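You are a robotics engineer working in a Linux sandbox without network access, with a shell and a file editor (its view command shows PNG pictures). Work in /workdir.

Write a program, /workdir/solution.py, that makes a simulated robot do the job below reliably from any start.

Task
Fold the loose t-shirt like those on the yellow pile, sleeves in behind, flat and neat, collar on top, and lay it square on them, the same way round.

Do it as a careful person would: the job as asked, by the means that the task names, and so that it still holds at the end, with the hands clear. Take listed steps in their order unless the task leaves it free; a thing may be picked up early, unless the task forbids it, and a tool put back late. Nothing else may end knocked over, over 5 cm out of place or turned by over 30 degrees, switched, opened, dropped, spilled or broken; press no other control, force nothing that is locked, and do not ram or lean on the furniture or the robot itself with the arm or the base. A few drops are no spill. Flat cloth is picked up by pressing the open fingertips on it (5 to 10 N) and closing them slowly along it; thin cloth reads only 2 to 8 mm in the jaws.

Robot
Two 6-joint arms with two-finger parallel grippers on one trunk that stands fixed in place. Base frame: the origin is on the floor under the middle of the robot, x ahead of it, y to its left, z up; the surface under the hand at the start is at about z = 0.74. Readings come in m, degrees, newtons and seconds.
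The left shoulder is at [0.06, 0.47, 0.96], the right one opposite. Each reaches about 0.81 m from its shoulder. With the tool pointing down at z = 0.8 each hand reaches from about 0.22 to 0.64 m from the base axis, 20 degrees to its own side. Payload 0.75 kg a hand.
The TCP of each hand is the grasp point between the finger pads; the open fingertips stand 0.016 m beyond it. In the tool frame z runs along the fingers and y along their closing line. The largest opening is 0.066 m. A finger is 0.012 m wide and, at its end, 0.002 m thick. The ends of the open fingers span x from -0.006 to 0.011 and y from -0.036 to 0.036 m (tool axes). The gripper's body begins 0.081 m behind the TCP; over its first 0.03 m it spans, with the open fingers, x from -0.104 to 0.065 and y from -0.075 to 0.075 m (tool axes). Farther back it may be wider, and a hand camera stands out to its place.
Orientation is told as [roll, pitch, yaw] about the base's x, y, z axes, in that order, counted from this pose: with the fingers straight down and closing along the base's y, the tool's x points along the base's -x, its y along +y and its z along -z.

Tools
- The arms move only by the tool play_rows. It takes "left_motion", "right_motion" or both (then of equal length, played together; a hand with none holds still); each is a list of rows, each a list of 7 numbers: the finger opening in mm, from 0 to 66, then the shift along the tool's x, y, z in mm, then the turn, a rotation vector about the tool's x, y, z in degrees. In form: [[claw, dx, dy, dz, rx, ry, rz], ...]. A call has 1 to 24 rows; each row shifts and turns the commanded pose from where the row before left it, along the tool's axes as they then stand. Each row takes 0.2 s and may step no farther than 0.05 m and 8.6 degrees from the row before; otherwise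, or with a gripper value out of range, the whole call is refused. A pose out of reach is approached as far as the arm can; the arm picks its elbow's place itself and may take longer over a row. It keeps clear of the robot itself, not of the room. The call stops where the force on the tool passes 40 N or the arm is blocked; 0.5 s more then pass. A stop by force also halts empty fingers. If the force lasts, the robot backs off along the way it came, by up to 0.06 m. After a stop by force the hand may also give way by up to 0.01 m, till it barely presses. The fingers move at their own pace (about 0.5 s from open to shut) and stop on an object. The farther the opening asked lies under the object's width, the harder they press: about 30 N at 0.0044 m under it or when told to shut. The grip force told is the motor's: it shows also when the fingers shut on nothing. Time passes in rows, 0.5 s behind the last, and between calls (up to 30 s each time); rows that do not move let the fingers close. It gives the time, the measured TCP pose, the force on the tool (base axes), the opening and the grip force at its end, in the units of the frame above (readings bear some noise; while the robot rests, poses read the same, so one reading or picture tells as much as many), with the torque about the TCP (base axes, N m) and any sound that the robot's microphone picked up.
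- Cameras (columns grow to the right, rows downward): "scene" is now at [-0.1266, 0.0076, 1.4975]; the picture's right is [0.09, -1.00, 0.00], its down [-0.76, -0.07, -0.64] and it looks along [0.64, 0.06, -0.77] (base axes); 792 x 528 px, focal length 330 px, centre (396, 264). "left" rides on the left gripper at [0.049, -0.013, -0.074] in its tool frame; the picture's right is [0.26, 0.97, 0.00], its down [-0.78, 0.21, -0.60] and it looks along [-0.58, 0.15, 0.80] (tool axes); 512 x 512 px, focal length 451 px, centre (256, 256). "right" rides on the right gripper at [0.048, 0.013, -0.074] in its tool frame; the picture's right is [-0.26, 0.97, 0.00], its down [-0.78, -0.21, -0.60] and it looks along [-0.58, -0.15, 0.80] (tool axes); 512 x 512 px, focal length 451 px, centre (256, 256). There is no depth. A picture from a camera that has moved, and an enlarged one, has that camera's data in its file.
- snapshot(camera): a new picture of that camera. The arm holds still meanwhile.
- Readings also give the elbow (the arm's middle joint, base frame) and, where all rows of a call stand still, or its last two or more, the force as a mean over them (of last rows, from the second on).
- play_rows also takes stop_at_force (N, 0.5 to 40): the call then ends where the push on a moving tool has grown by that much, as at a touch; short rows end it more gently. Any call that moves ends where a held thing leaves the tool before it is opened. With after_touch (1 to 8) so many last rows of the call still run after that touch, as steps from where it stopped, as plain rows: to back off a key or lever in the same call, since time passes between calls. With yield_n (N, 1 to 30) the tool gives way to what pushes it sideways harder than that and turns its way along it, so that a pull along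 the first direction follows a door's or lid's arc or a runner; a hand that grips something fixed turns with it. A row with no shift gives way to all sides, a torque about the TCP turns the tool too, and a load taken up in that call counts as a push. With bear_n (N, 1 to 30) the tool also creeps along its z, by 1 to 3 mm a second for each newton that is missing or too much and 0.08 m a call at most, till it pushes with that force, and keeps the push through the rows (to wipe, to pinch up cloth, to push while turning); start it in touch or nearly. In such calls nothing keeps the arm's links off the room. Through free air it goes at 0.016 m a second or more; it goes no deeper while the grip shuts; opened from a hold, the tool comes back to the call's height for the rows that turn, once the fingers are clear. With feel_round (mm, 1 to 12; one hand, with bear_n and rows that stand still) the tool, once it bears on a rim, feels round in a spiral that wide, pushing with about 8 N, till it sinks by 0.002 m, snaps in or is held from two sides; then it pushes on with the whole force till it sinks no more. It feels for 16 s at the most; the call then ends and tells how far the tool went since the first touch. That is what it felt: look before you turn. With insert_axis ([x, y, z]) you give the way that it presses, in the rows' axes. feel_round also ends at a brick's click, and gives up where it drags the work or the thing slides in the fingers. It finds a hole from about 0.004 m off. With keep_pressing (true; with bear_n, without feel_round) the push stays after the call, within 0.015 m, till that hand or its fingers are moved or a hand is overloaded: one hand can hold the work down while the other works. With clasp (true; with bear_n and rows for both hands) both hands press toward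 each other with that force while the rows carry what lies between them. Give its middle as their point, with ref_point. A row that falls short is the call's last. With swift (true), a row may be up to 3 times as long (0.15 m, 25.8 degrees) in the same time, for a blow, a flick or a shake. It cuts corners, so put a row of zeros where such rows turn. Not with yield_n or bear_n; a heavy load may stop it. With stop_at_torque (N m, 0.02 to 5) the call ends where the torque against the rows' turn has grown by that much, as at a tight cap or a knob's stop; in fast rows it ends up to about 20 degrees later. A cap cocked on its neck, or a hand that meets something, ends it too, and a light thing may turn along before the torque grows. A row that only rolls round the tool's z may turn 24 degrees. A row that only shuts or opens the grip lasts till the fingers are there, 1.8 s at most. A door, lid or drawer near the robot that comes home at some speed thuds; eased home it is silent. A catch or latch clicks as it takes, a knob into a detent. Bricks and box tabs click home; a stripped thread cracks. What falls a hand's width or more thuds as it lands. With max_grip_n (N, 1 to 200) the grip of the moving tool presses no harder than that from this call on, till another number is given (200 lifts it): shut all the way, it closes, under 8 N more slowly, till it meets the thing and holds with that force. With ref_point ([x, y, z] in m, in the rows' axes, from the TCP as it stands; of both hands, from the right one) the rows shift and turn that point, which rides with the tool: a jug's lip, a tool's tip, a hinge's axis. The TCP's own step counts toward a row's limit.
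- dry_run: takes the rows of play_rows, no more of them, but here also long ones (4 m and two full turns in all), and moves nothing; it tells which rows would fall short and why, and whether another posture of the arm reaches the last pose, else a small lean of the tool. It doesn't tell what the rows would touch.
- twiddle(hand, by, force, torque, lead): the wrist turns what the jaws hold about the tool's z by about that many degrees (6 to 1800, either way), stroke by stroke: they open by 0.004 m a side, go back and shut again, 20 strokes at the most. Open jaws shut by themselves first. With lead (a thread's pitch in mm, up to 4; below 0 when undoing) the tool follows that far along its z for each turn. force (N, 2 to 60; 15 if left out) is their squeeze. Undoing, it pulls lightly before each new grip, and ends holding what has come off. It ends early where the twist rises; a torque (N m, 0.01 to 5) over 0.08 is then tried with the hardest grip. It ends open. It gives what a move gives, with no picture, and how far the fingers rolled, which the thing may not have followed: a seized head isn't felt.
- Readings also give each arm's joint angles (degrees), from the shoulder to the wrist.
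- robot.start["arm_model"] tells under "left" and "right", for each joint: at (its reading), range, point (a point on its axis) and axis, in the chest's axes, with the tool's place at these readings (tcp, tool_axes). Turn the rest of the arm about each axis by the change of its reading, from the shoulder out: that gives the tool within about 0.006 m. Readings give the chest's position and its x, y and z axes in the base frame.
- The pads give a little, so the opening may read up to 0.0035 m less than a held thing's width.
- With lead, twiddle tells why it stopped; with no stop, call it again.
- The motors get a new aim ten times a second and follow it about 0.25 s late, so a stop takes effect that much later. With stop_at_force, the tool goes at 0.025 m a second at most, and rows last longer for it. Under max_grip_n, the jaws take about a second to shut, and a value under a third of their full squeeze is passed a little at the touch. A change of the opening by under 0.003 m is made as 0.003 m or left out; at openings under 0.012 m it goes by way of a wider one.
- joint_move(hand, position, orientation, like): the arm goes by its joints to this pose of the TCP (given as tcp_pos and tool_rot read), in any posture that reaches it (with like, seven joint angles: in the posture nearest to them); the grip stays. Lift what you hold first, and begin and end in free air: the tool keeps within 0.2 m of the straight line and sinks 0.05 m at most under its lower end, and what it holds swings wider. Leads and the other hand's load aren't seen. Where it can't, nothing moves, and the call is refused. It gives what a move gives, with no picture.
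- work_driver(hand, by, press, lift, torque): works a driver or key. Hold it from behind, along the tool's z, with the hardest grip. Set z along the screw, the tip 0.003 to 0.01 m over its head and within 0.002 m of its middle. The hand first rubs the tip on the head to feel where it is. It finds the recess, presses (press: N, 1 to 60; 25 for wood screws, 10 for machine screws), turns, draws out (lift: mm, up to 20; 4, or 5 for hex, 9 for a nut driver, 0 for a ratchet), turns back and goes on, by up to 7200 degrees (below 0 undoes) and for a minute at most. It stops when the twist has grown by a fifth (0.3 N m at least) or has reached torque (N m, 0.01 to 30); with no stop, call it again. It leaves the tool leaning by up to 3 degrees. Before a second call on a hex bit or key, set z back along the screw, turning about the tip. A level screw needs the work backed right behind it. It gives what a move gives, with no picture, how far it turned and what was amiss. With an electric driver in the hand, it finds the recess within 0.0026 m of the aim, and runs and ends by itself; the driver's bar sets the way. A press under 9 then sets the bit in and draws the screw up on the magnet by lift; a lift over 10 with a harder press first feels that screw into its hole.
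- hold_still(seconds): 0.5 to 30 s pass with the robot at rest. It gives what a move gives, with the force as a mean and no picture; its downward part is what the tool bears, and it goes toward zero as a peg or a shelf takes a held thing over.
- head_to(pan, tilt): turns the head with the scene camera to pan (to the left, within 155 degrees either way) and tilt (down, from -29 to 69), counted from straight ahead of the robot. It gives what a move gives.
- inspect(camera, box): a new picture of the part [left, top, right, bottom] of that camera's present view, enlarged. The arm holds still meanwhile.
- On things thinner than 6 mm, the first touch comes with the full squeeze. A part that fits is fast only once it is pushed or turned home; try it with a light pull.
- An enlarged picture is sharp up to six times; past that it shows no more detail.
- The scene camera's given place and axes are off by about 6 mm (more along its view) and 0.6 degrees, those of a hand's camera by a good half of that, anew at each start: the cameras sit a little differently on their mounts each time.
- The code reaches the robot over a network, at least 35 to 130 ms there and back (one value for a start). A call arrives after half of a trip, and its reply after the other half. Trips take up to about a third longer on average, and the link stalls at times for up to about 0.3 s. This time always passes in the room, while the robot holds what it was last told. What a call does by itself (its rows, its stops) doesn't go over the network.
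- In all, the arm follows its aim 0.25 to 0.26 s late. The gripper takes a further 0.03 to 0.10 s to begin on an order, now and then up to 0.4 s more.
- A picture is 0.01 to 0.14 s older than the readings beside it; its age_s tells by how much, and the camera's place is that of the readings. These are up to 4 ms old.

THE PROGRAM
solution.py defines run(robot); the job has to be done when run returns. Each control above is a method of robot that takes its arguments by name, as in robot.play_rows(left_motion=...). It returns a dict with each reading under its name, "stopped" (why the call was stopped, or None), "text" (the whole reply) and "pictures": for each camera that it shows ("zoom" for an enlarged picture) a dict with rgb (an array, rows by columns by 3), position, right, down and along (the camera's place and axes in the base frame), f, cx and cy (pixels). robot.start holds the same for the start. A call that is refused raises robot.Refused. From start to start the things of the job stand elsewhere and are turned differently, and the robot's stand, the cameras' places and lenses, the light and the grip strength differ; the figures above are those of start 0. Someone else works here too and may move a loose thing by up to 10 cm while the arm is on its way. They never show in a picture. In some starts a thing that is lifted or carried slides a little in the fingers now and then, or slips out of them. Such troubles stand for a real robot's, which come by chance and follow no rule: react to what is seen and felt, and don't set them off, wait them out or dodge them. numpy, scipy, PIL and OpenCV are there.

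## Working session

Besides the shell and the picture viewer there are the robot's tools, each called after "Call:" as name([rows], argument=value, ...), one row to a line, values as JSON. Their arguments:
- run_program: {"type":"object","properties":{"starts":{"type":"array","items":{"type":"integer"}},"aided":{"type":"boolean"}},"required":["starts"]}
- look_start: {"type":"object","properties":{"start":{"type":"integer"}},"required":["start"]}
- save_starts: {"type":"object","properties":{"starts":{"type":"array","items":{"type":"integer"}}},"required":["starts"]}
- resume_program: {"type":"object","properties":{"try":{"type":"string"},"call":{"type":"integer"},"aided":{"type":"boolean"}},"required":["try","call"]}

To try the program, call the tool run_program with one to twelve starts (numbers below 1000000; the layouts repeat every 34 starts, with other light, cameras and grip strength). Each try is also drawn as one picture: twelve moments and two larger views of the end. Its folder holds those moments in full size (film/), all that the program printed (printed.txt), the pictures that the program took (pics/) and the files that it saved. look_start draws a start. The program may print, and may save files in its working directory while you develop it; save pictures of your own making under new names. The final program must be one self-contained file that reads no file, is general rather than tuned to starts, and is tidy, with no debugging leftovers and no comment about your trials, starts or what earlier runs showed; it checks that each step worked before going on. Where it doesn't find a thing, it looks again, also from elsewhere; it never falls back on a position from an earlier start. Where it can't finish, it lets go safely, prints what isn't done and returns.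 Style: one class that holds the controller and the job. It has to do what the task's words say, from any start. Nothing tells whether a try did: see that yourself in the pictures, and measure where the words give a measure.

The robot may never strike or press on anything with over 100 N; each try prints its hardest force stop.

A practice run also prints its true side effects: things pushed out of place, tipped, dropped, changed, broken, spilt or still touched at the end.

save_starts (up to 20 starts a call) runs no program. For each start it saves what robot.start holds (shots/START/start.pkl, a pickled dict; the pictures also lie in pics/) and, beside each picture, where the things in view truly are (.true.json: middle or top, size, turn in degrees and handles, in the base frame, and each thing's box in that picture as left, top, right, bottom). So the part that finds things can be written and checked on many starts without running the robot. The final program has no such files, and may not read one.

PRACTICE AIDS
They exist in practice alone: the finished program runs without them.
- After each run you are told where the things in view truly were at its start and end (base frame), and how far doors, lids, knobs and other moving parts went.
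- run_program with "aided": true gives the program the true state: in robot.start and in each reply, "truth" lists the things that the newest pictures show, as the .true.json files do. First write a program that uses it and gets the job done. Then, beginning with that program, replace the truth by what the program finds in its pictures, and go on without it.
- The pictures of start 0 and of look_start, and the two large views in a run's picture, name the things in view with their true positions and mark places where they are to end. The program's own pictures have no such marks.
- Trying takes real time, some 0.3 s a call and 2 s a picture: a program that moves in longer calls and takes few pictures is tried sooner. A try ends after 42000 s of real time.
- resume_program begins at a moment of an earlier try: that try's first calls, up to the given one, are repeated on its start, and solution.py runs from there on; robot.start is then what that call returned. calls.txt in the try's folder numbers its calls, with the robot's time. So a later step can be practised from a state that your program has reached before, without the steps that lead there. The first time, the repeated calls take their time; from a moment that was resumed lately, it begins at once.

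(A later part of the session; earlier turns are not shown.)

```bash
cd /workdir; cat dev/job.py; cat dev/devlog.py dev/ids.py dev/e8.py
```

```text
class Unfinished(Exception):
    """A step could not be done."""


@dataclass
class Bite:
    """A pinch at the cloth's edge: one finger on the cloth, the other on the table beside it."""
    edge: np.ndarray        # the point of the outline that is taken
    out: float              # heading from the cloth over that point
    yaw: float              # of the tool
    lean: int = 0
    depth: float = 0.030    # of the inner finger inside the edge
    width: float = 0.038    # of the opening
    top: float = 0.0        # height of the cloth's layers
    shift: np.ndarray = None

    @property
    def inner(self):
        return self.edge - self.depth * heading(self.out)

    @property
    def middle(self):
        return self.inner + self.width / 2 * heading(self.out)


class ShirtFolder:
    PARK = {"left": (np.array([0.28, 0.49, 1.045]), tool(-30), 38),
            "right": (np.array([0.30, -0.30, 1.035]), tool(30), 38)}
    SPREAD = 0.008
    RISE = 0.2
    TAUT = 0.004
    LAND = (0.032, 0.008)
    SLEEVE = (0.030, 0.038, 0.008, 0)
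    END_BITE = (0.040, 0.050)
    CARRY = (0.035, 0.045)
    PILE_HEIGHT = 0.063

    def __init__(self, robot):
        self.robot = robot
        self.reading = robot.start
        self.goal = {hand: (*self.pose(hand), 1000 * min(self.gap(hand), 0.066)) for hand in HANDS}
        self.mounts = {hand: [] for hand in HANDS}
        self.offset = {hand: np.zeros(3) for hand in HANDS}
        self.box = None

    def note(self, *words):
        pass

    # Arms

    def pose(self, hand):
        """The place of the fingertips' middle and the tool's axes, as read."""
        axes = Rotation.from_euler("xyz", self.reading[f"{hand}_tool_rot"], degrees=True).as_matrix() @ DOWNWARD
        return self.reading[f"{hand}_tcp_pos"] + axes @ TIP, axes

    def gap(self, hand):
        return self.reading[f"{hand}_finger_gap"]

    def move(self, stations, step=0.046):
        """Go through stations of {hand: (tip, axes, opening in mm)}; False if the robot stopped early."""
        path, last = [], self.goal
        for station in stations:
            station = {hand: (tip, leaned(hand, tip, axes), gap) for hand, (tip, axes, gap) in station.items()}
            count = max(max(np.linalg.norm(tip - last[hand][0]) / step,
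                            np.degrees(np.linalg.norm(twist(last[hand][1], axes))) / 8.5)
                        for hand, (tip, axes, _) in station.items())
            for share in np.linspace(0, 1, int(count) + 2)[1:]:
                path.append({hand: (last[hand][0] + share * (tip - last[hand][0]), blend(last[hand][1], axes, share),
                                    last[hand][2] + share * (gap - last[hand][2]))
                             for hand, (tip, axes, gap) in station.items()})
            last = station
        return all(self.play(path[i:i + 24]) for i in range(0, len(path), 24))

    def play(self, path):
        motions = {}
        for hand in path[0]:
            rows = motions[f"{hand}_motion"] = []
            for tip, axes, gap in (row[hand] for row in path):
                old_tip, old_axes, _ = self.goal[hand]
                shift = old_axes.T @ (tip - axes @ TIP - old_tip) + TIP
                rows.append(np.r_[np.clip(gap, 0, 66), 1000 * shift, np.degrees(twist(old_axes, axes))].tolist())
                self.goal[hand] = tip, axes, gap
        self.reading = self.robot.play_rows(**motions)
        stopped = self.reading["stopped"] or "now the measured" in self.reading["text"]
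        if stopped:
            for hand in path[0]:
                self.goal[hand] = *self.pose(hand), self.goal[hand][2]
        return not stopped

    def park(self):
        self.move([self.PARK])
        if any(np.linalg.norm(self.pose(hand)[0] - self.goal[hand][0]) > 0.02 for hand in HANDS):
            self.goal = {hand: (*self.pose(hand), self.goal[hand][2]) for hand in HANDS}
            self.move([self.PARK])

    # Eyes

    def table_picture(self, name):
        if self.box is None:
            self.robot.head_to(pan=15, tilt=50)
            pic = self.robot.snapshot(camera="scene")["pictures"]["scene"]
            uv = project(pic, [flat((x, y)) for x in (0.2, 0.8) for y in (-0.34, 0.62)])
            size = np.array(pic["rgb"].shape[1::-1]) - 1
            self.box = np.clip([uv.min(0), uv.max(0)], 0, size).astype(int).ravel().tolist()
        return self.robot.inspect(camera="scene", box=self.box)["pictures"]["zoom"]

    def hand_picture(self, hand, name):
        pic = dict(self.robot.snapshot(camera=hand)["pictures"][hand])
        error = mount_error(pic, *self.pose(hand), self.gap(hand)) if self.gap(hand) > 0.02 else None
        if error is not None:
            self.mounts[hand].append(error)
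        if self.mounts[hand]:
            right, down = np.median(self.mounts[hand], 0)
            pic["position"] = pic["position"] + right * pic["right"] + down * pic["down"]
        return pic

    def look(self, name, near, height=0.003):
        """Clear the view and take the outline of the cloth that lies nearest to a place."""
        self.park()
        self.pic = self.table_picture(name)
        found = outlines(self.pic, TABLE + height)
        if not found:
            raise Unfinished("the shirt is not in sight")
        self.outline = min(found, key=lambda c: np.linalg.norm(centroid(c) - near[:2]))

    def find_pile(self, near, size=None):
        outline = min(outlines(self.pic, TABLE), key=lambda c: np.linalg.norm(centroid(c) - near[:2]))
        frame, size, misfit = fit_box(self.pic["position"], outline, size)
        frame[2] = near[2] + (frame[2] - near[2] + 45) % 90 - 45
        self.note("pile", frame, size, misfit)
        return frame, size

    def track(self, frame, keep):
        """The shirt's frame anew, from the part of its outline that is not folded."""
        model = self.shirt["outline"][keep(self.shirt["outline"])]
        points = frame[:2] + model @ spin(frame[2]).T
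        about = points.mean(0)
        shift, angle, share = register(self.outline, points[::4], about, 0.04, 12)
        self.note("track", shift, angle, share)
        return np.r_[(frame[:2] - about - shift) @ spin(angle) + about, frame[2] - angle]

    def corner(self, point, out):
        """The point of the outline near a place that stands out farthest along a heading."""
        near = self.outline[np.linalg.norm(self.outline - point[:2], axis=1) < 0.035]
        if not len(near):
            raise Unfinished("the shirt's edge is not where it should be")
        ahead = near @ heading(out)[:2]
        return flat(near[ahead > ahead.max() - 0.002].mean(0))

    def end_bites(self, frame, way, apart, size, top):
        """Two bites at one end of the folded cloth, to either side of its axis."""
        uv = local(frame, self.outline)
        bites = {}
        for hand, s in SIDE.items():
            u = way * (way * uv[np.abs(uv[:, 1] - s * apart) < 0.006, 0]).max()
            lean = int(np.interp(apart, [0.055, 0.07], [39, 34]))
            bites[hand] = Bite(place(frame, u, s * apart), frame[2] + 90 - 90 * way, frame[2] - 90 * s, lean, *size, top)
        return bites

    def aim(self, hand, bite, span, z, name):
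        """Set the bite by where the hand's own camera sees the cloth's edge."""
        points = border(self.hand_picture(hand, name), z) - bite.shift[:2]
        points = points[np.linalg.norm(points - bite.edge[:2], axis=1) < 0.065]
        if len(points) < 25:
            self.note("no border", hand)
            return False
        shift, angle, share = register(self.outline, points, bite.edge[:2], span)
        self.note("aim", hand, len(points), 1000 * shift, 1000 * (bite.shift[:2] + shift), angle, round(share, 2))
        if bite.lean:
            along = heading(bite.yaw)[:2]
            shift = shift - 0.5 * (shift @ along) * along
        if share > 0.6:
            bite.shift = bite.shift + np.r_[shift, 0]
        return share > 0.6

    # Handling cloth

    def slide(self, frame, goal, spots, top=0.0, via=None):
        """Press on the cloth at spots {hand: (u, v, tool's yaw midway)} and take its frame to the goal."""
        centre = np.mean([spot[:2] for spot in spots.values()], 0)
        start = place(frame, *centre) + np.mean([self.offset[hand] for hand in spots], 0)
        end = place(goal, *centre)
        via = (start + end) / 2 if via is None else flat(via)

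        def station(share, height):
            at = (1 - share) ** 2 * start + 2 * share * (1 - share) * via + share ** 2 * end
            now = np.r_[at[:2], frame[2] + share * (goal[2] - frame[2])]
            poses = {}
            for hand, (u, v, yaw) in spots.items():
                arm = np.array([u, v]) - centre
                arm *= 1 + self.SPREAD * min(1, 3 * share) / max(np.linalg.norm(arm), 0.01)
                axes = tool(yaw + (share - 0.5) * (goal[2] - frame[2]))
                poses[hand] = place(now, *arm, height), axes, 30 if len(spots) > 1 else 64
            return poses

        way = max(np.linalg.norm(place(goal, u, v) - place(frame, u, v)) for u, v, _ in spots.values())
        shares = np.linspace(0, 1, int(max(way / 0.022, abs(goal[2] - frame[2]) / 6, 3)) + 2)
        self.move([station(0, top + 0.06), station(0, top + 0.02)])
        for hand in spots:
            if not self.mounts[hand]:
                self.hand_picture(hand, "mount")
        self.move([station(0, top + 0.004), station(0, -0.008)] + [station(share, -0.008) for share in shares]
                  + [station(1, height) for height in (-0.008, top + 0.02, top + 0.06)])

    def shut(self, hands, press):
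        """Close the fingers slowly while they bear on the cloth; False if the robot stopped early."""
        rows = [{} for _ in range(int(max(1000 * self.gap(hand) - 9 for hand in hands) / 5) + 3)]
        for hand in hands:
            (tip, axes, gap), at = self.goal[hand], self.pose(hand)[0]
            sink = press * np.interp(np.linalg.norm((at - SHOULDER[hand])[:2]), [0.45, 0.68], [0.009, 0.013])
            gaps = [*np.linspace(min(gap, max(1000 * self.gap(hand), 9)), 9, len(rows) - 1), 0]
            for row, gap in zip(rows, gaps):
                row[hand] = np.r_[tip[:2], at[2] - sink], axes, gap
        return self.play(rows)

    def pinch(self, bites):
        """Take the cloth with both hands; a hand that shuts on nothing tries again."""
        for hand, bite in bites.items():
            bite.shift = self.offset[hand].copy()

        def over(hands, height, tilt):
            poses = {}
            for hand in hands:
                bite = bites[hand]
                tip = bite.middle + bite.shift
                dip = tilt + 1.1 + 0.7 * away(hand, tip) @ heading(bite.out) + 40 * bite.top
                axes = turn(heading(bite.out + 90), dip) @ level(hand, tip, bite.yaw, bite.lean)
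                if height > 0:
                    tip = tip + (height + bite.top) * UP
                else:
                    tip = tip + (height + 0.007 * np.hypot(*axes[:2, 2])) * UP - 0.005 * away(hand, tip)
                poses[hand] = tip, axes, 1000 * bite.width
            return poses

        todo = list(bites)
        self.move([over(todo, 0.075, 0), over(todo, 0.02, 0)])
        for attempt, (tilt, press) in enumerate(((0, 1), (1.5, 1.2), (-1, 1.2), (3, 1.4))):
            for hand in todo:
                self.aim(hand, bites[hand], 0.028, TABLE + 0.002 + bites[hand].top / 4, "above")
                self.offset[hand] = self.offset[hand] if attempt else bites[hand].shift.copy()
            self.move([over(todo, height, tilt) for height in (0.018, 0.008, 0, -0.008, -0.008)])
            for hand in todo:
                bite = bites[hand]
                self.note("pressed", hand, 1000 * local(np.r_[(bite.middle + bite.shift)[:2], bite.out], self.pose(hand)[0]))
                self.hand_picture(hand, "pressed")
            any(self.shut(todo, press) for _ in range(3))
            for hand in todo:
                self.hand_picture(hand, "pinched")
            todo = [hand for hand in todo if self.gap(hand) < 0.0008]
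            if not todo:
                return
            self.move([over(todo, 0.012, 0), over(todo, 0.04, 0), over(todo, 0.02, 0)])
        self.release(np.zeros(3))
        raise Unfinished("the fingers got no hold of the cloth")

    def swing(self, swings, count):
        """Carry held edges over in half circles: {hand: (travel, tool's turn, lean and height at the end)}."""
        stations = [{} for _ in range(count)]
        for hand, (travel, end, height) in swings.items():
            start, axes = flat(self.pose(hand)[0]), self.goal[hand][1]
            for station, share in zip(stations, np.linspace(0, 1, count + 1)[1:]):
                along = (share + (1 - np.cos(np.pi * share)) / 2) / 2
                up = 0.45 * np.linalg.norm(travel) * np.sin(np.pi * share) + 0.003 + share * (height - 0.003)
                station[hand] = start + along * travel + up * UP, blend(axes, end, share), 0
        return self.move(stations)

    def release(self, ahead, opening=26):
        steps = ((0, 0), (0, 0), (0.4, 0.004), (0.8, 0.016), (1, 0.04), (1, 0.08))
        self.move([{hand: (tip + share * ahead + up * UP, axes, opening) for hand, (tip, axes, _) in self.goal.items()}
                   for share, up in steps])

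    # The job

    def half_width(self, u):
        """Of the folded shirt; the lower half is a little narrower, so that it stays hidden."""
        return self.shirt["half"] * (0.545 + 0.055 * np.asarray(u) / self.shirt["length"])

    def side_lines(self, frame, points, side, other):
        """The lines v(u) of the new fold and of the edge across from it, which lies about other from the axis."""
        uv = local(frame, points)
        lines = []
        for v, last in ((side * 0.1, 0.39), (-side * other, 0.23 if other > 0.13 else 0.39)):
            near = uv[(np.abs(uv[:, 1] - v) < 0.04) & (uv[:, 0] > 0.03) & (uv[:, 0] < last)]
            lines.append(fit_line(*near.T) if len(near) > 40 and np.ptp(near[:, 0]) > 0.1 else None)
        return lines

    def fold_side(self, frame, side, other):
        """Fold one side over with its sleeve; the shirt lies with its collar to the left."""
        yaw, inward = frame[2], heading(frame[2] - 90 * side)
        cuff, hem = place(frame, *(self.shirt["cuff"] * [1, side])), place(frame, 0, self.shirt["half"] * side)
        bites = {"left": Bite(self.corner(cuff, yaw + 76 * side), yaw + 76 * side, yaw - 180 - 14 * side, 0, *self.SLEEVE[:2]),
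                 "right": Bite(self.corner(hem, yaw + 135 * side), yaw + 135 * side, yaw + 45 * side)}
        ends = {"left": (turn(heading(yaw), side * self.SLEEVE[3]) @ tool(yaw - 180 + 14 * side), 0.035, 0.062),
                "right": (tool(yaw - 30 * side), 0.024, 0.010)}
        at = np.array([0.35, 0.02])
        wanted = self.half_width(at) - side * np.polyval(self.side_lines(frame, self.outline, side, other)[1], at)
        self.pinch(bites)
        swings = {}
        for hand, bite in bites.items():
            u, v = local(frame, bite.inner)
            axes, height, slack = ends[hand]
            swings[hand] = inward * (2 * (abs(v) - self.half_width(u)) - slack), axes, height
        self.swing(swings, 14)
        for _ in range(3):
            fold, edge = self.side_lines(frame, border(self.table_picture("held"), TABLE + 0.003), side, other)
            if fold is None or edge is None:
                break
            excess = side * np.polyval(fold - edge, at) - wanted
            self.note("excess", 1000 * excess, 1000 * wanted)
            if excess.max() < 0.004:
                break
            pulls = dict(zip(HANDS, np.clip([1.8, 2.2] * excess, 0, 0.04)))
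            self.move([{hand: (tip + pulls[hand] * inward, axes, 0) for hand, (tip, axes, _) in self.goal.items()}], 0.01)
        self.release(self.SLEEVE[2] * inward)
        self.look("side", place(frame, 0.2, 0))

    def fold_sides(self):
        frame, self.shirt = measure_shirt(self.outline)
        goal = np.array([0.521, -0.19, 90])
        self.slide(frame, goal, {"left": (0.33, 0.09, -45), "right": (0.11, -0.09, 45)}, via=(0.505, -0.09))
        self.look("turned", place(goal, 0.2, 0))
        frame = self.track(goal, lambda uv: uv[:, 0] > -1)
        self.fold_side(frame, 1, self.shirt["half"])
        frame = self.track(frame, lambda uv: uv[:, 1] < -0.02)
        goal = np.array([0.34, -0.18, 90])
        self.slide(frame, goal, {"left": (0.395, 0.01, -60), "right": (0.07, 0.0, 60)}, top=0.008)
        self.look("nearer", place(goal, 0.2, 0))
        frame = self.track(goal, lambda uv: uv[:, 1] < -0.02)
        self.fold_side(frame, -1, 0.092)

    def find_strip(self, yaw):
        corners, yaw = fit_corners(self.outline, yaw)
        frame = np.r_[corners[:2].mean(0), yaw]
        self.note("strip", frame, 1000 * local(frame, corners).ravel())
        return frame, corners

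    def halve(self):
        """Turn the strip so that its collar is near, and lay the upper half over the lower one."""
        frame, _ = self.find_strip(90)
        goal = np.array([0.712, -0.01, 180])
        self.slide(frame, goal, {"left": (0.37, 0.0, -135), "right": (0.125, 0.0, 0)}, top=0.015, via=(0.44, 0.0))
        self.look("round", place(goal, 0.2, 0), 0.005)
        frame, _ = self.find_strip(0)
        bites = self.end_bites(frame, -1, 0.07, self.END_BITE, 0.008)
        uv = local(frame, self.outline)
        first = np.mean([local(frame, bite.inner)[0] for bite in bites.values()])
        length = np.median(uv[(np.abs(uv[:, 1]) < 0.03) & (uv[:, 0] > 0.2), 0]) - first
        self.pinch(bites)
        held = {hand: (bite.middle + bite.shift, self.goal[hand][1]) for hand, bite in bites.items()}
        first -= self.END_BITE[1] / 2

        def station(u, height):
            return {hand: (tip + (u - first) * heading(frame[2]) + SIDE[hand] * self.TAUT * heading(frame[2] + 90)
                           + height * UP, axes, 0) for hand, (tip, axes) in held.items()}

        self.move([station(first + 0.02 * share, self.RISE * share) for share in (0.1, 1)], 0.025)
        uv = local(frame, border(self.table_picture("top"), TABLE + 0.004))
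        seen = uv[(np.abs(uv[:, 1]) < 0.03) & (uv[:, 0] > 0.2), 0]
        far = np.median(seen) if len(seen) > 5 else first + length - 1.9 * self.RISE ** 2
        self.note("far", len(seen), far, "drag", first + length - far, "length", length)
        last = far - (self.END_BITE[0] - 0.02)
        fold = (far + last - length) / 2
        angles = np.radians(np.linspace(10, 90, 12))
        low = self.LAND[0]
        self.move([station(fold + (last - fold) * np.sin(a), low + (0.9 * (last - fold) - low) * np.cos(a))
                   for a in angles], 0.03)
        self.table_picture("held")
        self.release(heading(frame[2]) * self.LAND[1], 30)
        self.look("half", place(frame, fold + 0.1, 0), 0.012)

    def find_packet(self, yaw):
        corners, yaw = fit_corners(self.outline, yaw)
        frame = np.r_[corners.mean(0), yaw]
        self.note("packet", frame, 1000 * local(frame, corners).ravel())
        return frame

    def fetch_pile(self, pile, goal):
        """Press on the pile and draw it round the packet to the goal."""
        via = np.array([min(pile[0], goal[0] + 0.02), (pile[1] + goal[1]) / 2, (pile[2] + goal[2]) / 2])

        def station(share, height):
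            at = (1 - share) ** 2 * pile + 2 * share * (1 - share) * via + share ** 2 * goal
            return {"left": (flat(at, self.PILE_HEIGHT + height), tool(at[2] - via[2]), 62)}

        shares = np.linspace(0, 1, int(np.linalg.norm((goal - pile)[:2]) / 0.022) + 2)
        self.move([station(0, 0.07), station(0, 0.02)])
        self.move([station(0, 0.003), station(0, -0.014)] + [station(share, -0.014) for share in shares]
                  + [station(1, height) for height in (-0.014, 0.02, 0.07)])

    def lay_on_pile(self, pile):
        """Take the packet by its fold and draw it up over the pile's collar end."""
        frame = self.find_packet(0)
        mark = find_print(self.pic, frame, TABLE + 0.033)
        self.note("print", None if mark is None else 1000 * local(frame, mark))
        bites = self.end_bites(frame, -1, 0.064, self.CARRY, 0.022)
        last = np.mean([local(frame, bite.inner)[0] for bite in bites.values()]) - 0.006
        self.pinch(bites)
        first = np.mean([local(frame, bite.middle)[0] for bite in bites.values()])
        held = {hand: (local(frame, bite.middle)[1], bite.shift, self.goal[hand][1]) for hand, bite in bites.items()}

        def station(at, u, height):
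            return {hand: (place(at, u, v + SIDE[hand] * 0.003, height) + shift, turn(UP, at[2] - frame[2]) @ axes, 0)
                    for hand, (v, shift, axes) in held.items()}

        high, low = self.PILE_HEIGHT + 0.045, self.PILE_HEIGHT + 0.028
        self.move([station(frame, first, 0.02), station(frame, first - 0.008, high - 0.02),
                   station(pile, 0.12, high + 0.005), station(pile, 0.04, high)], step=0.016)
        self.table_picture("over")
        at, u = pile.copy(), last + 0.03
        self.move([station(at, u, low + 0.005)], step=0.016)
        for _ in range(3):
            seen = find_print(self.table_picture("laid"), pile, TABLE + self.PILE_HEIGHT + 0.03)
            miss = np.array([last - u, 0.0])
            if mark is not None and seen is not None:
                miss = local(frame, mark) - local(pile, seen) - [0.004, 0]
            self.note("miss", mark, seen, 1000 * miss, "open loop", 1000 * (last - u))
            if miss[0] > -0.005 and abs(miss[1]) < 0.005:
                break
            u += np.clip(miss[0], -0.05, 0)
            at[:2] = place(at, 0, np.clip(miss[1], -0.025, 0.025))[:2]
            self.move([station(at, u, low)], step=0.008)
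        self.release(-0.008 * heading(pile[2]), 36)

    def push_pile(self, hand, pile, goal):
        """Push the pile along an arc with the fingertips, low on its right side."""
        swing = np.clip(goal[2] - pile[2], -45, 45)
        way = local(np.r_[pile[:2], pile[2] + swing / 2], goal)
        reach = 0.092
        ahead, across = way @ spin(90)
        contact = np.clip(-reach * across / ahead - 0.01 * np.radians(swing) / ahead, -0.06, 0.06)
        self.note("push", hand, way, swing, contact)

        def station(share, back, height):
            angle = swing * share
            size = np.sinc(angle / 360) / np.sinc(swing / 360) * share
            at = pile[:2] + spin(pile[2] + angle / 2) @ way * size
            frame = np.r_[at, pile[2] + angle + 90]
            return {hand: (place(frame, -reach - back, contact, height), tool(frame[2], 35), 62)}

        shares = np.linspace(0, 1, int(np.linalg.norm(way) / 0.018) + 2)
        self.move([station(0, 0.035, 0.2), station(0, 0.035, 0.04), station(0, 0.03, 0.012), station(0, 0.015, 0.01)]
                  + [station(share, 0, 0.01) for share in shares]
                  + [station(1, 0, 0.01), station(1, 0.035, 0.02), station(1, 0.045, 0.2)])

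    def work(self):
        self.look("start", np.array([0.48, 0.0]))
        home, size = self.find_pile(np.array([0.45, 0.46, 0]))
        self.fold_sides()
        self.halve()
        goal = np.array([0.632, 0.0, 0])
        self.slide(self.find_packet(0), goal, {"right": (-0.04, 0.0, 42)}, top=0.025)
        self.look("aside", goal, 0.012)
        self.finish(size)

    def finish(self, size):
        home, _ = self.find_pile(np.array([0.45, 0.46, 0]), size)
        packet = self.find_packet(0)
        goal = np.r_[place(packet, -0.282, 0)[:2], packet[2]]
        pile = home
        for _ in range(3):
            self.fetch_pile(pile, goal)
            self.look("fetched", packet, 0.012)
            pile, _ = self.find_pile(goal, size)
            if np.abs(local(goal, pile)).max() < 0.02 and abs(pile[2] - goal[2]) < 8:
                break
        self.lay_on_pile(pile)
        size = size + [0.01, 0.01, 0.022]
        self.look("stack", pile)
        pile, _ = self.find_pile(pile, size)
        share = (0.22 - pile[1]) / (home[1] - pile[1])
        goal = np.r_[pile[:2] + share * (home - pile)[:2], -10]
        for hand, goal in (("right", goal), ("left", home)):
            self.push_pile(hand, pile, goal)
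            self.look("pushed", goal)
            pile, _ = self.find_pile(goal, size)


import pickle, time, traceback
np.set_printoptions(precision=3, suppress=True, linewidth=220)
_LOG = open('log.txt', 'w')
class Dev(ShirtFolder):
    k = 0; t0 = time.time()
    def note(self, *words):
        print(*[w.round(1) if isinstance(w, np.ndarray) and w.size and np.abs(w).max() > 3 and len(w) != 3 else w for w in words], file=_LOG, flush=True)
    def save(self, name, pic, reply=None):
        self.k += 1
        pickle.dump({'pic': pic, 'read': {k: v for k, v in self.reading.items() if k != 'pictures'}, 'outline': getattr(self, 'outline', None), 'truth': self.robot.truth}, open(f'v{self.k:02d}_{name}.pkl', 'wb'))
    def table_picture(self, name='table'):
        pic = super().table_picture(name); self.save(name, pic)
        self.note(f'== v{self.k:02d} {name} call={self.robot.n} t={self.reading["time"]:.0f} real={time.time()-self.t0:.0f}')
        for t in self.robot.truth or []:
            if 'loose' in t['name']: self.note('   truth', {k: v for k, v in t.items() if k not in ('box', 'name')})
        self.note('   piles', [(t['centre'], round(t['yaw'] + 90)) for t in self.robot.truth or [] if t['name'] == 'folded t-shirt'])
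        return pic
    def hand_picture(self, hand, name='hand'):
        pic = super().hand_picture(hand, name); self.save(f'{name}_{hand}', pic)
        if name == 'mount': self.note('mount', hand, 1000 * np.array(self.mounts[hand]))
        return pic
    def play(self, path, **kw):
        want = dict(path[-1]); ok = super().play(path, **kw); l = self.reading
        text = [x for x in l['text'].split('\n') if x and not x.startswith(('left_', 'right_', 'time', 'chest', 'head', 'left joints', 'right joints', 'stops so far', 'truth'))]
        self.note(f'  #{self.robot.n} n={len(path)}', *[f"{h[0]}:{self.pose(h)[0]} e={(1000*(self.pose(h)[0]-want[h][0])).round().astype(int)} F={np.round(l[h+'_wrist_force']).astype(int)} g={1000*self.gap(h):.1f}" for h in want], l['stopped'] or '', text or '')
        return ok
class Counter:
    def __init__(s, robot): s._r = robot; s.n = 0; s.start = robot.start; s.Refused = robot.Refused; s.truth = None
    def __getattr__(s, name):
        def call(**kw):
            s.n += 1; r = getattr(s._r, name)(**kw); s.truth = r.get('truth'); return r
        return call
IDS={0: [0.304, 0.182, 1.07, 0.277, -0.087, 1.05], 1: [0.323, 0.146, 1.042, 0.33, -0.13, 1.038], 2: [0.321, 0.151, 1.048, 0.33, -0.129, 1.038], 3: [0.324, 0.144, 1.016, 0.282, -0.064, 1.032], 4: [0.359, 0.214, 0.993, 0.281, -0.072, 1.066], 5: [0.325, 0.142, 1.059, 0.337, -0.109, 0.993], 6: [0.374, 0.188, 1.009, 0.335, -0.114, 0.99], 7: [0.352, 0.225, 0.981, 0.398, -0.127, 0.968], 8: [0.345, 0.237, 1.027, 0.399, -0.125, 0.968], 9: [0.322, 0.148, 1.044, 0.273, -0.098, 1.063], 10: [0.361, 0.211, 1.028, 0.335, -0.116, 1.044], 11: [0.32, 0.152, 1.046, 0.338, -0.108, 1.026], 12: [0.322, 0.146, 1.027, 0.343, -0.087, 0.995], 13: [0.366, 0.202, 0.98, 0.343, -0.086, 0.996], 14: [0.368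, 0.199, 0.977, 0.283, -0.06, 1.032], 15: [0.425, 0.259, 1.013, 0.281, -0.068, 1.045], 16: [0.371, 0.194, 1.028, 0.34, -0.102, 1.031], 17: [0.321, 0.15, 1.015, 0.27, -0.105, 1.061], 18: [0.395, 0.255, 0.988, 0.338, -0.105, 0.997], 19: [0.388, 0.215, 0.999, 0.338, -0.103, 0.979]}
def start_id(robot):
    v=np.array(robot.start['left_tcp_pos']+robot.start['right_tcp_pos'])
    return min(IDS,key=lambda s:np.abs(np.array(IDS[s])-v).sum())
def run(robot):
    sid = start_id(robot); job = Dev(Counter(robot))
    job.RISE = (0.2, 0.17)[sid % 2]
    job.TAUT = (0.003, 0.008)[sid // 2 % 2]
    job.LAND = ((0.032, 0.008), (0.032, 0.02), (0.045, 0.012))[sid % 3]
    job.END_BITE = ((0.040, 0.050), (0.050, 0.060), (0.032, 0.042))[sid // 4]
    job.CARRY = ((0.035, 0.045), (0.026, 0.036), (0.045, 0.055))[(sid + sid // 3) % 3]
    job.SLEEVE = ((0.030, 0.038, 0.008, 0), (0.024, 0.032, 0.008, 0), (0.030, 0.038, 0.008, 18), (0.024, 0.032, 0.014, 18))[sid // 3]
    job.note('start', sid, job.RISE, job.TAUT, job.LAND, job.END_BITE, job.CARRY, job.SLEEVE)
    try: job.work()
    except Exception: job.note(traceback.format_exc())
```

```bash
cd /workdir; ls runs; ls runs/009*; for s in 0 1 2 4 6 7 8; do echo "=== $s"; f=$(ls -d runs/009*/*$s* 2>/dev/null | head -1); done; find runs/009* -name log.txt | head -20; cat dev/rows.py dev/t9.py
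```

```text
002_start0
003_start0
003_start1
003_start2
003_start3
004_start0
004_start1
004_start2
004_start3
004_start4
004_start5
005_start0
005_start1
005_start2
005_start3
005_start4
005_start5
005_start6
005_start7
005_start8
005_start9
006_start0
006_start1
006_start10
006_start11
006_start2
006_start3
006_start4
006_start5
006_start6
006_start7
006_start8
006_start9
007_start0
007_start1
007_start10
007_start11
007_start2
007_start3
007_start4
007_start5
007_start6
007_start7
007_start8
007_start9
008_start0
008_start1
008_start10
008_start11
008_start2
008_start3
008_start4
008_start5
008_start6
008_start7
008_start8
008_start9
009_start0
009_start1
009_start10
009_start11
009_start2
009_start3
009_start4
009_start5
009_start6
009_start7
009_start8
009_start9
runs/009_start0:
calls.txt
film
film.png
log.txt
pics
printed.txt
solution.py
v01_start.pkl
v02_mount_left.pkl
v03_mount_right.pkl
v04_turned.pkl
v05_above_left.pkl
v06_above_right.pkl
v07_pressed_left.pkl
v08_pressed_right.pkl
v09_pinched_left.pkl
v10_pinched_right.pkl
v11_held.pkl
v12_held.pkl
v13_held.pkl
v14_side.pkl
v15_nearer.pkl
v16_above_left.pkl
v17_above_right.pkl
v18_pressed_left.pkl
v19_pressed_right.pkl
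v20_pinched_left.pkl
v21_pinched_right.pkl
v22_above_left.pkl
v23_pressed_left.pkl
v24_pinched_left.pkl
v25_held.pkl
v26_held.pkl
v27_held.pkl
v28_side.pkl
v29_round.pkl
v30_above_left.pkl
v31_above_right.pkl
v32_pressed_left.pkl
v33_pressed_right.pkl
v34_pinched_left.pkl
v35_pinched_right.pkl
v36_top.pkl
v37_held.pkl
v38_half.pkl
v39_aside.pkl
v40_fetched.pkl
v41_above_left.pkl
v42_above_right.pkl
v43_pressed_left.pkl
v44_pressed_right.pkl
v45_pinched_left.pkl
v46_pinched_right.pkl
v47_over.pkl
v48_laid.pkl
v49_laid.pkl
v50_stack.pkl
v51_pushed.pkl
v52_pushed.pkl

runs/009_start1:
calls.txt
film
film.png
log.txt
pics
printed.txt
solution.py
v01_start.pkl
v02_mount_left.pkl
v03_mount_right.pkl
v04_turned.pkl
v05_above_left.pkl
v06_above_right.pkl
v07_pressed_left.pkl
v08_pressed_right.pkl
v09_pinched_left.pkl
v10_pinched_right.pkl
v11_held.pkl
v12_held.pkl
v13_held.pkl
v14_side.pkl
v15_nearer.pkl
v16_above_left.pkl
v17_above_right.pkl
v18_pressed_left.pkl
v19_pressed_right.pkl
v20_pinched_left.pkl
v21_pinched_right.pkl
v22_held.pkl
v23_held.pkl
v24_held.pkl
v25_side.pkl
v26_round.pkl
v27_above_left.pkl
v28_above_right.pkl
v29_pressed_left.pkl
v30_pressed_right.pkl
v31_pinched_left.pkl
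v32_pinched_right.pkl
v33_top.pkl
v34_held.pkl
v35_half.pkl
v36_aside.pkl
v37_fetched.pkl
v38_above_left.pkl
v39_above_right.pkl
v40_pressed_left.pkl
v41_pressed_right.pkl
v42_pinched_left.pkl
v43_pinched_right.pkl
v44_over.pkl
v45_laid.pkl
v46_laid.pkl
v47_stack.pkl
v48_pushed.pkl
v49_pushed.pkl

runs/009_start10:
calls.txt
film
film.png
log.txt
pics
printed.txt
solution.py
v01_start.pkl
v02_mount_left.pkl
v03_mount_right.pkl
v04_turned.pkl
v05_above_left.pkl
v06_above_right.pkl
v07_pressed_left.pkl
v08_pressed_right.pkl
v09_pinched_left.pkl
v10_pinched_right.pkl
v11_held.pkl
v12_held.pkl
v13_held.pkl
v14_side.pkl
v15_nearer.pkl
v16_above_left.pkl
v17_above_right.pkl
v18_pressed_left.pkl
v19_pressed_right.pkl
v20_pinched_left.pkl
v21_pinched_right.pkl
v22_held.pkl
v23_held.pkl
v24_held.pkl
v25_side.pkl
v26_round.pkl
v27_above_left.pkl
v28_above_right.pkl
v29_pressed_left.pkl
v30_pressed_right.pkl
v31_pinched_left.pkl
v32_pinched_right.pkl
v33_above_left.pkl
v34_pressed_left.pkl
v35_pinched_left.pkl
v36_top.pkl
v37_held.pkl
v38_half.pkl
v39_aside.pkl
v40_fetched.pkl
v41_fetched.pkl
v42_fetched.pkl
v43_above_left.pkl
v44_above_right.pkl
v45_pressed_left.pkl
v46_pressed_right.pkl
v47_pinched_left.pkl
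v48_pinched_right.pkl
v49_over.pkl
v50_laid.pkl
v51_laid.pkl
v52_laid.pkl
v53_stack.pkl
v54_pushed.pkl
v55_pushed.pkl

runs/009_start11:
calls.txt
film
film.png
log.txt
pics
printed.txt
solution.py
v01_start.pkl
v02_mount_left.pkl
v03_mount_right.pkl
v04_turned.pkl
v05_above_left.pkl
v06_above_right.pkl
v07_pressed_left.pkl
v08_pressed_right.pkl
v09_pinched_left.pkl
v10_pinched_right.pkl
v11_held.pkl
v12_held.pkl
v13_held.pkl
v14_side.pkl
v15_nearer.pkl
v16_above_left.pkl
v17_above_right.pkl
v18_pressed_left.pkl
v19_pressed_right.pkl
v20_pinched_left.pkl
v21_pinched_right.pkl
v22_above_left.pkl
v23_pressed_left.pkl
v24_pinched_left.pkl
v25_above_left.pkl
v26_pressed_left.pkl
v27_pinched_left.pkl
v28_above_left.pkl
v29_pressed_left.pkl
v30_pinched_left.pkl
v31_held.pkl
v32_side.pkl
v33_round.pkl
v34_above_left.pkl
v35_above_right.pkl
v36_pressed_left.pkl
v37_pressed_right.pkl
v38_pinched_left.pkl
v39_pinched_right.pkl
v40_above_left.pkl
v41_above_right.pkl
v42_pressed_left.pkl
v43_pressed_right.pkl
v44_pinched_left.pkl
v45_pinched_right.pkl
v46_above_left.pkl
v47_above_right.pkl
v48_pressed_left.pkl
v49_pressed_right.pkl
v50_pinched_left.pkl
v51_pinched_right.pkl
v52_above_left.pkl
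v53_above_right.pkl
v54_pressed_left.pkl
v55_pressed_right.pkl
v56_pinched_left.pkl
v57_pinched_right.pkl

runs/009_start2:
calls.txt
film
film.png
log.txt
pics
printed.txt
solution.py
v01_start.pkl
v02_mount_left.pkl
v03_mount_right.pkl
v04_turned.pkl
v05_above_left.pkl
v06_above_right.pkl
v07_pressed_left.pkl
v08_pressed_right.pkl
v09_pinched_left.pkl
v10_pinched_right.pkl
v11_held.pkl
v12_held.pkl
v13_held.pkl
v14_side.pkl
v15_nearer.pkl
v16_above_left.pkl
v17_above_right.pkl
v18_pressed_left.pkl
v19_pressed_right.pkl
v20_pinched_left.pkl
v21_pinched_right.pkl
v22_held.pkl
v23_held.pkl
v24_held.pkl
v25_side.pkl
v26_round.pkl
v27_above_left.pkl
v28_above_right.pkl
v29_pressed_left.pkl
v30_pressed_right.pkl
v31_pinched_left.pkl
v32_pinched_right.pkl
v33_top.pkl
v34_held.pkl
v35_half.pkl
v36_aside.pkl
v37_fetched.pkl
v38_above_left.pkl
v39_above_right.pkl
v40_pressed_left.pkl
v41_pressed_right.pkl
v42_pinched_left.pkl
v43_pinched_right.pkl
v44_over.pkl
v45_laid.pkl
v46_laid.pkl
v47_stack.pkl
v48_pushed.pkl
v49_pushed.pkl

runs/009_start3:
calls.txt
film
film.png
log.txt
pics
printed.txt
solution.py
v01_start.pkl
v02_mount_left.pkl
v03_mount_right.pkl
v04_turned.pkl
v05_above_left.pkl
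v06_above_right.pkl
v07_pressed_left.pkl
v08_pressed_right.pkl
v09_pinched_left.pkl
v10_pinched_right.pkl
v11_held.pkl
v12_held.pkl
v13_held.pkl
v14_side.pkl
v15_nearer.pkl
v16_above_left.pkl
v17_above_right.pkl
v18_pressed_left.pkl
v19_pressed_right.pkl
v20_pinched_left.pkl
v21_pinched_right.pkl
v22_held.pkl
v23_held.pkl
v24_held.pkl
v25_side.pkl
v26_round.pkl
v27_above_left.pkl
v28_above_right.pkl
v29_pressed_left.pkl
v30_pressed_right.pkl
v31_pinched_left.pkl
v32_pinched_right.pkl
v33_above_left.pkl
v34_pressed_left.pkl
v35_pinched_left.pkl
v36_above_left.pkl
v37_pressed_left.pkl
v38_pinched_left.pkl
v39_above_left.pkl
v40_pressed_left.pkl
v41_pinched_left.pkl

runs/009_start4:
calls.txt
film
film.png
log.txt
pics
printed.txt
solution.py
v01_start.pkl
v02_mount_left.pkl
v03_mount_right.pkl
v04_turned.pkl
v05_above_left.pkl
v06_above_right.pkl
v07_pressed_left.pkl
v08_pressed_right.pkl
v09_pinched_left.pkl
v10_pinched_right.pkl
v11_held.pkl
v12_held.pkl
v13_side.pkl
v14_nearer.pkl
v15_above_left.pkl
v16_above_right.pkl
v17_pressed_left.pkl
v18_pressed_right.pkl
v19_pinched_left.pkl
v20_pinched_right.pkl
v21_above_left.pkl
v22_above_right.pkl
v23_pressed_left.pkl
v24_pressed_right.pkl
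v25_pinched_left.pkl
v26_pinched_right.pkl
v27_above_left.pkl
v28_pressed_left.pkl
v29_pinched_left.pkl
v30_above_left.pkl
v31_pressed_left.pkl
v32_pinched_left.pkl
v33_held.pkl
v34_side.pkl
v35_round.pkl
v36_above_left.pkl
v37_above_right.pkl
v38_pressed_left.pkl
v39_pressed_right.pkl
v40_pinched_left.pkl
v41_pinched_right.pkl
v42_top.pkl
v43_held.pkl
v44_half.pkl
v45_aside.pkl
v46_fetched.pkl
v47_above_left.pkl
v48_above_right.pkl
v49_pressed_left.pkl
v50_pressed_right.pkl
v51_pinched_left.pkl
v52_pinched_right.pkl
v53_over.pkl
v54_laid.pkl
v55_laid.pkl
v56_stack.pkl
v57_pushed.pkl
v58_pushed.pkl

runs/009_start5:
calls.txt
film
film.png
log.txt
pics
printed.txt
solution.py
v01_start.pkl
v02_mount_left.pkl
v03_mount_right.pkl
v04_turned.pkl
v05_above_left.pkl
v06_above_right.pkl
v07_pressed_left.pkl
v08_pressed_right.pkl
v09_pinched_left.pkl
v10_pinched_right.pkl
v11_held.pkl
v12_held.pkl
v13_held.pkl
v14_side.pkl
v15_nearer.pkl
v16_above_left.pkl
v17_above_right.pkl
v18_pressed_left.pkl
v19_pressed_right.pkl
v20_pinched_left.pkl
v21_pinched_right.pkl
v22_above_left.pkl
v23_pressed_left.pkl
v24_pinched_left.pkl
v25_held.pkl
v26_held.pkl
v27_held.pkl
v28_side.pkl
v29_round.pkl
v30_above_left.pkl
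v31_above_right.pkl
v32_pressed_left.pkl
v33_pressed_right.pkl
v34_pinched_left.pkl
v35_pinched_right.pkl
v36_above_left.pkl
v37_above_right.pkl
v38_pressed_left.pkl
v39_pressed_right.pkl
v40_pinched_left.pkl
v41_pinched_right.pkl
v42_above_left.pkl
v43_above_right.pkl
v44_pressed_left.pkl
v45_pressed_right.pkl
v46_pinched_left.pkl
v47_pinched_right.pkl
v48_above_left.pkl
v49_above_right.pkl
v50_pressed_left.pkl
v51_pressed_right.pkl
v52_pinched_left.pkl
v53_pinched_right.pkl

runs/009_start6:
calls.txt
film
film.png
log.txt
pics
printed.txt
solution.py
v01_start.pkl
v02_mount_left.pkl
v03_mount_right.pkl
v04_turned.pkl
v05_above_left.pkl
v06_above_right.pkl
v07_pressed_left.pkl
v08_pressed_right.pkl
v09_pinched_left.pkl
v10_pinched_right.pkl
v11_held.pkl
v12_held.pkl
v13_held.pkl
v14_side.pkl
v15_nearer.pkl
v16_above_left.pkl
v17_above_right.pkl
v18_pressed_left.pkl
v19_pressed_right.pkl
v20_pinched_left.pkl
v21_pinched_right.pkl
v22_held.pkl
v23_held.pkl
v24_held.pkl
v25_side.pkl
v26_round.pkl
v27_above_left.pkl
v28_above_right.pkl
v29_pressed_left.pkl
v30_pressed_right.pkl
v31_pinched_left.pkl
v32_pinched_right.pkl
v33_top.pkl
v34_held.pkl
v35_half.pkl
v36_aside.pkl
v37_fetched.pkl
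v38_above_left.pkl
v39_above_right.pkl
v40_pressed_left.pkl
v41_pressed_right.pkl
v42_pinched_left.pkl
v43_pinched_right.pkl
v44_over.pkl
v45_laid.pkl
v46_laid.pkl
v47_stack.pkl
v48_pushed.pkl
v49_pushed.pkl

runs/009_start7:
calls.txt
film
film.png
log.txt
pics
printed.txt
solution.py
v01_start.pkl
v02_mount_left.pkl
v03_mount_right.pkl
v04_turned.pkl
v05_above_left.pkl
v06_above_right.pkl
v07_pressed_left.pkl
v08_pressed_right.pkl
v09_pinched_left.pkl
v10_pinched_right.pkl
v11_held.pkl
v12_held.pkl
v13_held.pkl
v14_side.pkl
v15_nearer.pkl
v16_above_left.pkl
v17_above_right.pkl
v18_pressed_left.pkl
v19_pressed_right.pkl
v20_pinched_left.pkl
v21_pinched_right.pkl
v22_above_right.pkl
v23_pressed_right.pkl
v24_pinched_right.pkl
v25_held.pkl
v26_held.pkl
v27_held.pkl
v28_side.pkl
v29_round.pkl
v30_above_left.pkl
v31_above_right.pkl
v32_pressed_left.pkl
v33_pressed_right.pkl
v34_pinched_left.pkl
v35_pinched_right.pkl
v36_top.pkl
v37_held.pkl
v38_half.pkl
v39_aside.pkl
v40_fetched.pkl
v41_above_left.pkl
v42_above_right.pkl
v43_pressed_left.pkl
v44_pressed_right.pkl
v45_pinched_left.pkl
v46_pinched_right.pkl
v47_over.pkl
v48_laid.pkl
v49_laid.pkl
v50_stack.pkl
v51_pushed.pkl
v52_pushed.pkl

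runs/009_start8:
calls.txt
film
film.png
log.txt
pics
printed.txt
solution.py
v01_start.pkl
v02_mount_left.pkl
v03_mount_right.pkl
v04_turned.pkl
v05_above_left.pkl
v06_above_right.pkl
v07_pressed_left.pkl
v08_pressed_right.pkl
v09_pinched_left.pkl
v10_pinched_right.pkl
v11_held.pkl
v12_held.pkl
v13_held.pkl
v14_side.pkl
v15_nearer.pkl
v16_above_left.pkl
v17_above_right.pkl
v18_pressed_left.pkl
v19_pressed_right.pkl
v20_pinched_left.pkl
v21_pinched_right.pkl
v22_held.pkl
v23_held.pkl
v24_held.pkl
v25_side.pkl
v26_round.pkl
v27_above_left.pkl
v28_above_right.pkl
v29_pressed_left.pkl
v30_pressed_right.pkl
v31_pinched_left.pkl
v32_pinched_right.pkl
v33_above_left.pkl
v34_pressed_left.pkl
v35_pinched_left.pkl
v36_top.pkl
v37_held.pkl
v38_half.pkl
v39_aside.pkl
v40_fetched.pkl
v41_above_left.pkl
v42_above_right.pkl
v43_pressed_left.pkl
v44_pressed_right.pkl
v45_pinched_left.pkl
v46_pinched_right.pkl
v47_over.pkl
v48_laid.pkl
v49_laid.pkl
v50_stack.pkl
v51_pushed.pkl
v52_pushed.pkl

runs/009_start9:
calls.txt
film
film.png
log.txt
pics
printed.txt
solution.py
v01_start.pkl
v02_mount_left.pkl
v03_mount_right.pkl
v04_turned.pkl
v05_above_left.pkl
v06_above_right.pkl
v07_pressed_left.pkl
v08_pressed_right.pkl
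v09_pinched_left.pkl
v10_pinched_right.pkl
v11_held.pkl
v12_held.pkl
v13_held.pkl
v14_side.pkl
v15_nearer.pkl
v16_above_left.pkl
v17_above_right.pkl
v18_pressed_left.pkl
v19_pressed_right.pkl
v20_pinched_left.pkl
v21_pinched_right.pkl
v22_held.pkl
v23_side.pkl
v24_round.pkl
v25_above_left.pkl
v26_above_right.pkl
v27_pressed_left.pkl
v28_pressed_right.pkl
v29_pinched_left.pkl
v30_pinched_right.pkl
v31_top.pkl
v32_held.pkl
v33_half.pkl
v34_aside.pkl
v35_fetched.pkl
v36_fetched.pkl
v37_fetched.pkl
v38_above_left.pkl
v39_above_right.pkl
v40_pressed_left.pkl
v41_pressed_right.pkl
v42_pinched_left.pkl
v43_pinched_right.pkl
v44_above_left.pkl
v45_pressed_left.pkl
v46_pinched_left.pkl
v47_above_left.pkl
v48_pressed_left.pkl
v49_pinched_left.pkl
v50_above_left.pkl
v51_pressed_left.pkl
v52_pinched_left.pkl
=== 0
=== 1
=== 2
=== 4
=== 6
=== 7
=== 8
runs/009_start0/log.txt
runs/009_start1/log.txt
runs/009_start10/log.txt
runs/009_start11/log.txt
runs/009_start2/log.txt
runs/009_start3/log.txt
runs/009_start4/log.txt
runs/009_start5/log.txt
runs/009_start6/log.txt
runs/009_start7/log.txt
runs/009_start8/log.txt
runs/009_start9/log.txt
"""rows.py run size starts(comma) name[:index]@x,y,z,r ...  : raw crops, one row a start"""
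import glob,pickle,sys,numpy as np,cv2
from show import *
from core import project
run,size=sys.argv[1],int(sys.argv[2]); ims=[];names=[]; cols=len(sys.argv[4:])
if sys.argv[-1].isdigit(): cols=int(sys.argv.pop())
for s in sys.argv[3].split(','):
    fs=sorted(glob.glob(f'/workdir/runs/{run}_start{s}/v*.pkl'),key=lambda f:int(f.split('/')[-1][1:].split('_')[0]))
    for a in sys.argv[4:]:
        n,_,c=a.partition('@'); n,_,i=n.partition(':')
        try: f=[f for f in fs if f.endswith('_'+n+'.pkl')][int(i or 0)]
        except IndexError: ims.append(np.zeros((50,50,3),np.uint8)); names.append(''); continue
        d=pickle.load(open(f,'rb')); p=d['pic']; im=p['rgb']
        if c:
            c=[float(x) for x in c.split(',')]
            if len(c)==1: c=[t for t in d['truth'] if 'loose' in t['name']][0]['centre']+c
            u,v=project(p,c[:3]).astype(int); r=int(c[3]*p['f']/np.linalg.norm(p['position']-c[:3])); im=np.pad(im,((r,r),(r,r),(0,0)))[v:v+2*r,u:u+2*r]
        ims.append(bright(im)); names.append(f"{s} {f.split('/')[-1][:-4]}")
sheet(ims,names,cols,size,'a.png')
import glob,pickle,sys
from core import *
np.set_printoptions(precision=0,suppress=True,linewidth=220)
run=sys.argv[1]; names=sys.argv[2:]
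for d in sorted(glob.glob(f'/workdir/runs/{run}_start*'),key=lambda d:int(d.split('start')[1])):
    for f in sorted(glob.glob(d+'/v*.pkl'),key=lambda f:int(f.split('/')[-1][1:].split('_')[0])):
        n=f.split('/')[-1][:-4].split('_')[1]
        if n not in names: continue
        T=pickle.load(open(f,'rb'))['truth']; L=[t for t in T if 'loose' in t['name']]
        if not L: continue
        t=L[0]; C=np.array(t['corners']); (c,(w,h),a)=cv2.minAreaRect((1000*C[:,:2]).astype(np.float32))
        print(d.split('start')[1],n,'top',round(1000*(t['top_z']-.741)),'mid',round(1000*(t['centre'][2]-.741)),'rect',round(max(w,h)),round(min(w,h)),'cz',1000*(C[:,2]-.741),'ownz',1000*(np.array(t['own_corners'])[:,2]-.741),'neck',round(1000*(t['neck'][2]-.741)),{k:v for k,v in t.items() if k not in('corners','own_corners','centre','neck','top_z','box','name')})
```

```bash
cd /workdir; for s in 0 1 2 4 6 7 8; do echo "=== $s"; sed -n '/_aside call/,$p' runs/009_start$s/log.txt | grep -v truth | grep -v '^aim\|^pressed' | cut -c1-210 | grep -E 'piles|^pile|packet|miss|==|push' | grep -v 'above\|pressed\|pinched'; done
```

```text
=== 0
=== 1
=== 2
=== 4
=== 6
=== 7
=== 8
```

```bash
cd /workdir; sed -n '/_aside call/,$p' runs/009_start2/log.txt | cut -c1-330; cat runs/009_start2/printed.txt | cut -c1-600
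```

```text
(no output)
```

```bash
cd /workdir; wc runs/009_start2/*.txt; head -c 1500 runs/009_start2/log.txt; echo; head -20 runs/009_start2/calls.txt | cut -c1-200; diff runs/009_start2/solution.py solution.py && echo same
```

```text
  106   424  2088 runs/009_start2/calls.txt
  169  3008 19218 runs/009_start2/log.txt
    0     0     0 runs/009_start2/printed.txt
  275  3432 21306 total
start 2 0.2 0.008 (0.045, 0.012) (0.04, 0.05) (0.045, 0.055) (0.03, 0.038, 0.008, 0)
  #1 n=8 l:[0.283 0.488 1.042] e=[ 3 -2 -3] F=[4 1 1] g=38.0 r:[ 0.301 -0.298  1.032] e=[ 1  2 -3] F=[3 4 2] g=38.0  
== v01 start call=4 t=2 real=10
   truth {'centre': [0.479, 0.049, 0.742], 'corners': [[0.234, 0.194, 0.742], [0.263, -0.138, 0.742], [0.616, -0.193, 0.743], [0.572, 0.31, 0.743]], 'top_z': 0.748, 'own_corners': [[0.263, -0.138, 0.742], [0.234, 0.194, 0.742], [0.572, 0.31, 0.743], [0.616, -0.193, 0.743]], 'lies_open': 1.0, 'neck': [0.681, 0.066, 0.742]}
   piles [([0.478, 0.44, 0.792], 1), ([0.485, 0.434, 0.771], 2), ([0.487, 0.438, 0.75], -1)]
pile [ 0.472  0.453 -1.28 ] [0.187 0.168 0.063] 0.00338542890778051
  #5 n=12 l:[0.568 0.158 0.766] e=[ 0 -1  5] F=[-2  1  1] g=29.0 r:[ 0.366 -0.043  0.766] e=[ 0 -2  5] F=[-3 -4  1] g=29.0  
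mount left [[ 5.1 -4.8]]
mount right [[ 1.  -5.7]]
  #8 n=22 l:[0.422 0.15  0.785] e=[ -4   4 -16] F=[-1  0 -1] g=29.0 r:[ 0.611 -0.088  0.776] e=[ -5  -1 -25] F=[-1 -1 -3] g=29.0  
  #9 n=10 l:[0.28  0.488 1.037] e=[ 0 -2 -8] F=[ 0 -1 -3] g=38.0 r:[ 0.303 -0.298  1.033] e=[ 3  2 -2] F=[3 3 0] g=38.0  
== v04 turned call=10 t=15 real=226
   truth {'centre': [0.53, 0.043, 0.742], 'corners': [[0.277, 0.153, 0.742], [0.371, -0.189, 0.742], [0.701, -0.183, 0.742], [0.779, 0.154, 0.742]], 'top_z': 0.748, 'own_corners': [[0.701, -0.183, 0.742], [0.371, -0.189, 0.742], [0.277, 0.153, 0.742], [0.779, 0.154, 0.742]], 'lies_open': 1.0, 'neck': [0.527, 0.244
1 2.2 s play_rows
2 3.5 s head_to
3 3.7 s snapshot
4 3.8 s inspect
5 7.2 s play_rows
6 7.3 s snapshot
7 7.5 s snapshot
8 12.6 s play_rows
9 15.4 s play_rows
10 15.6 s inspect
11 19.6 s play_rows
12 19.8 s snapshot
13 20.1 s snapshot
14 21.8 s play_rows
15 22.0 s snapshot
16 22.2 s snapshot
17 27.6 s play_rows
18 27.8 s snapshot
19 27.9 s snapshot
20 31.5 s play_rows
same
```

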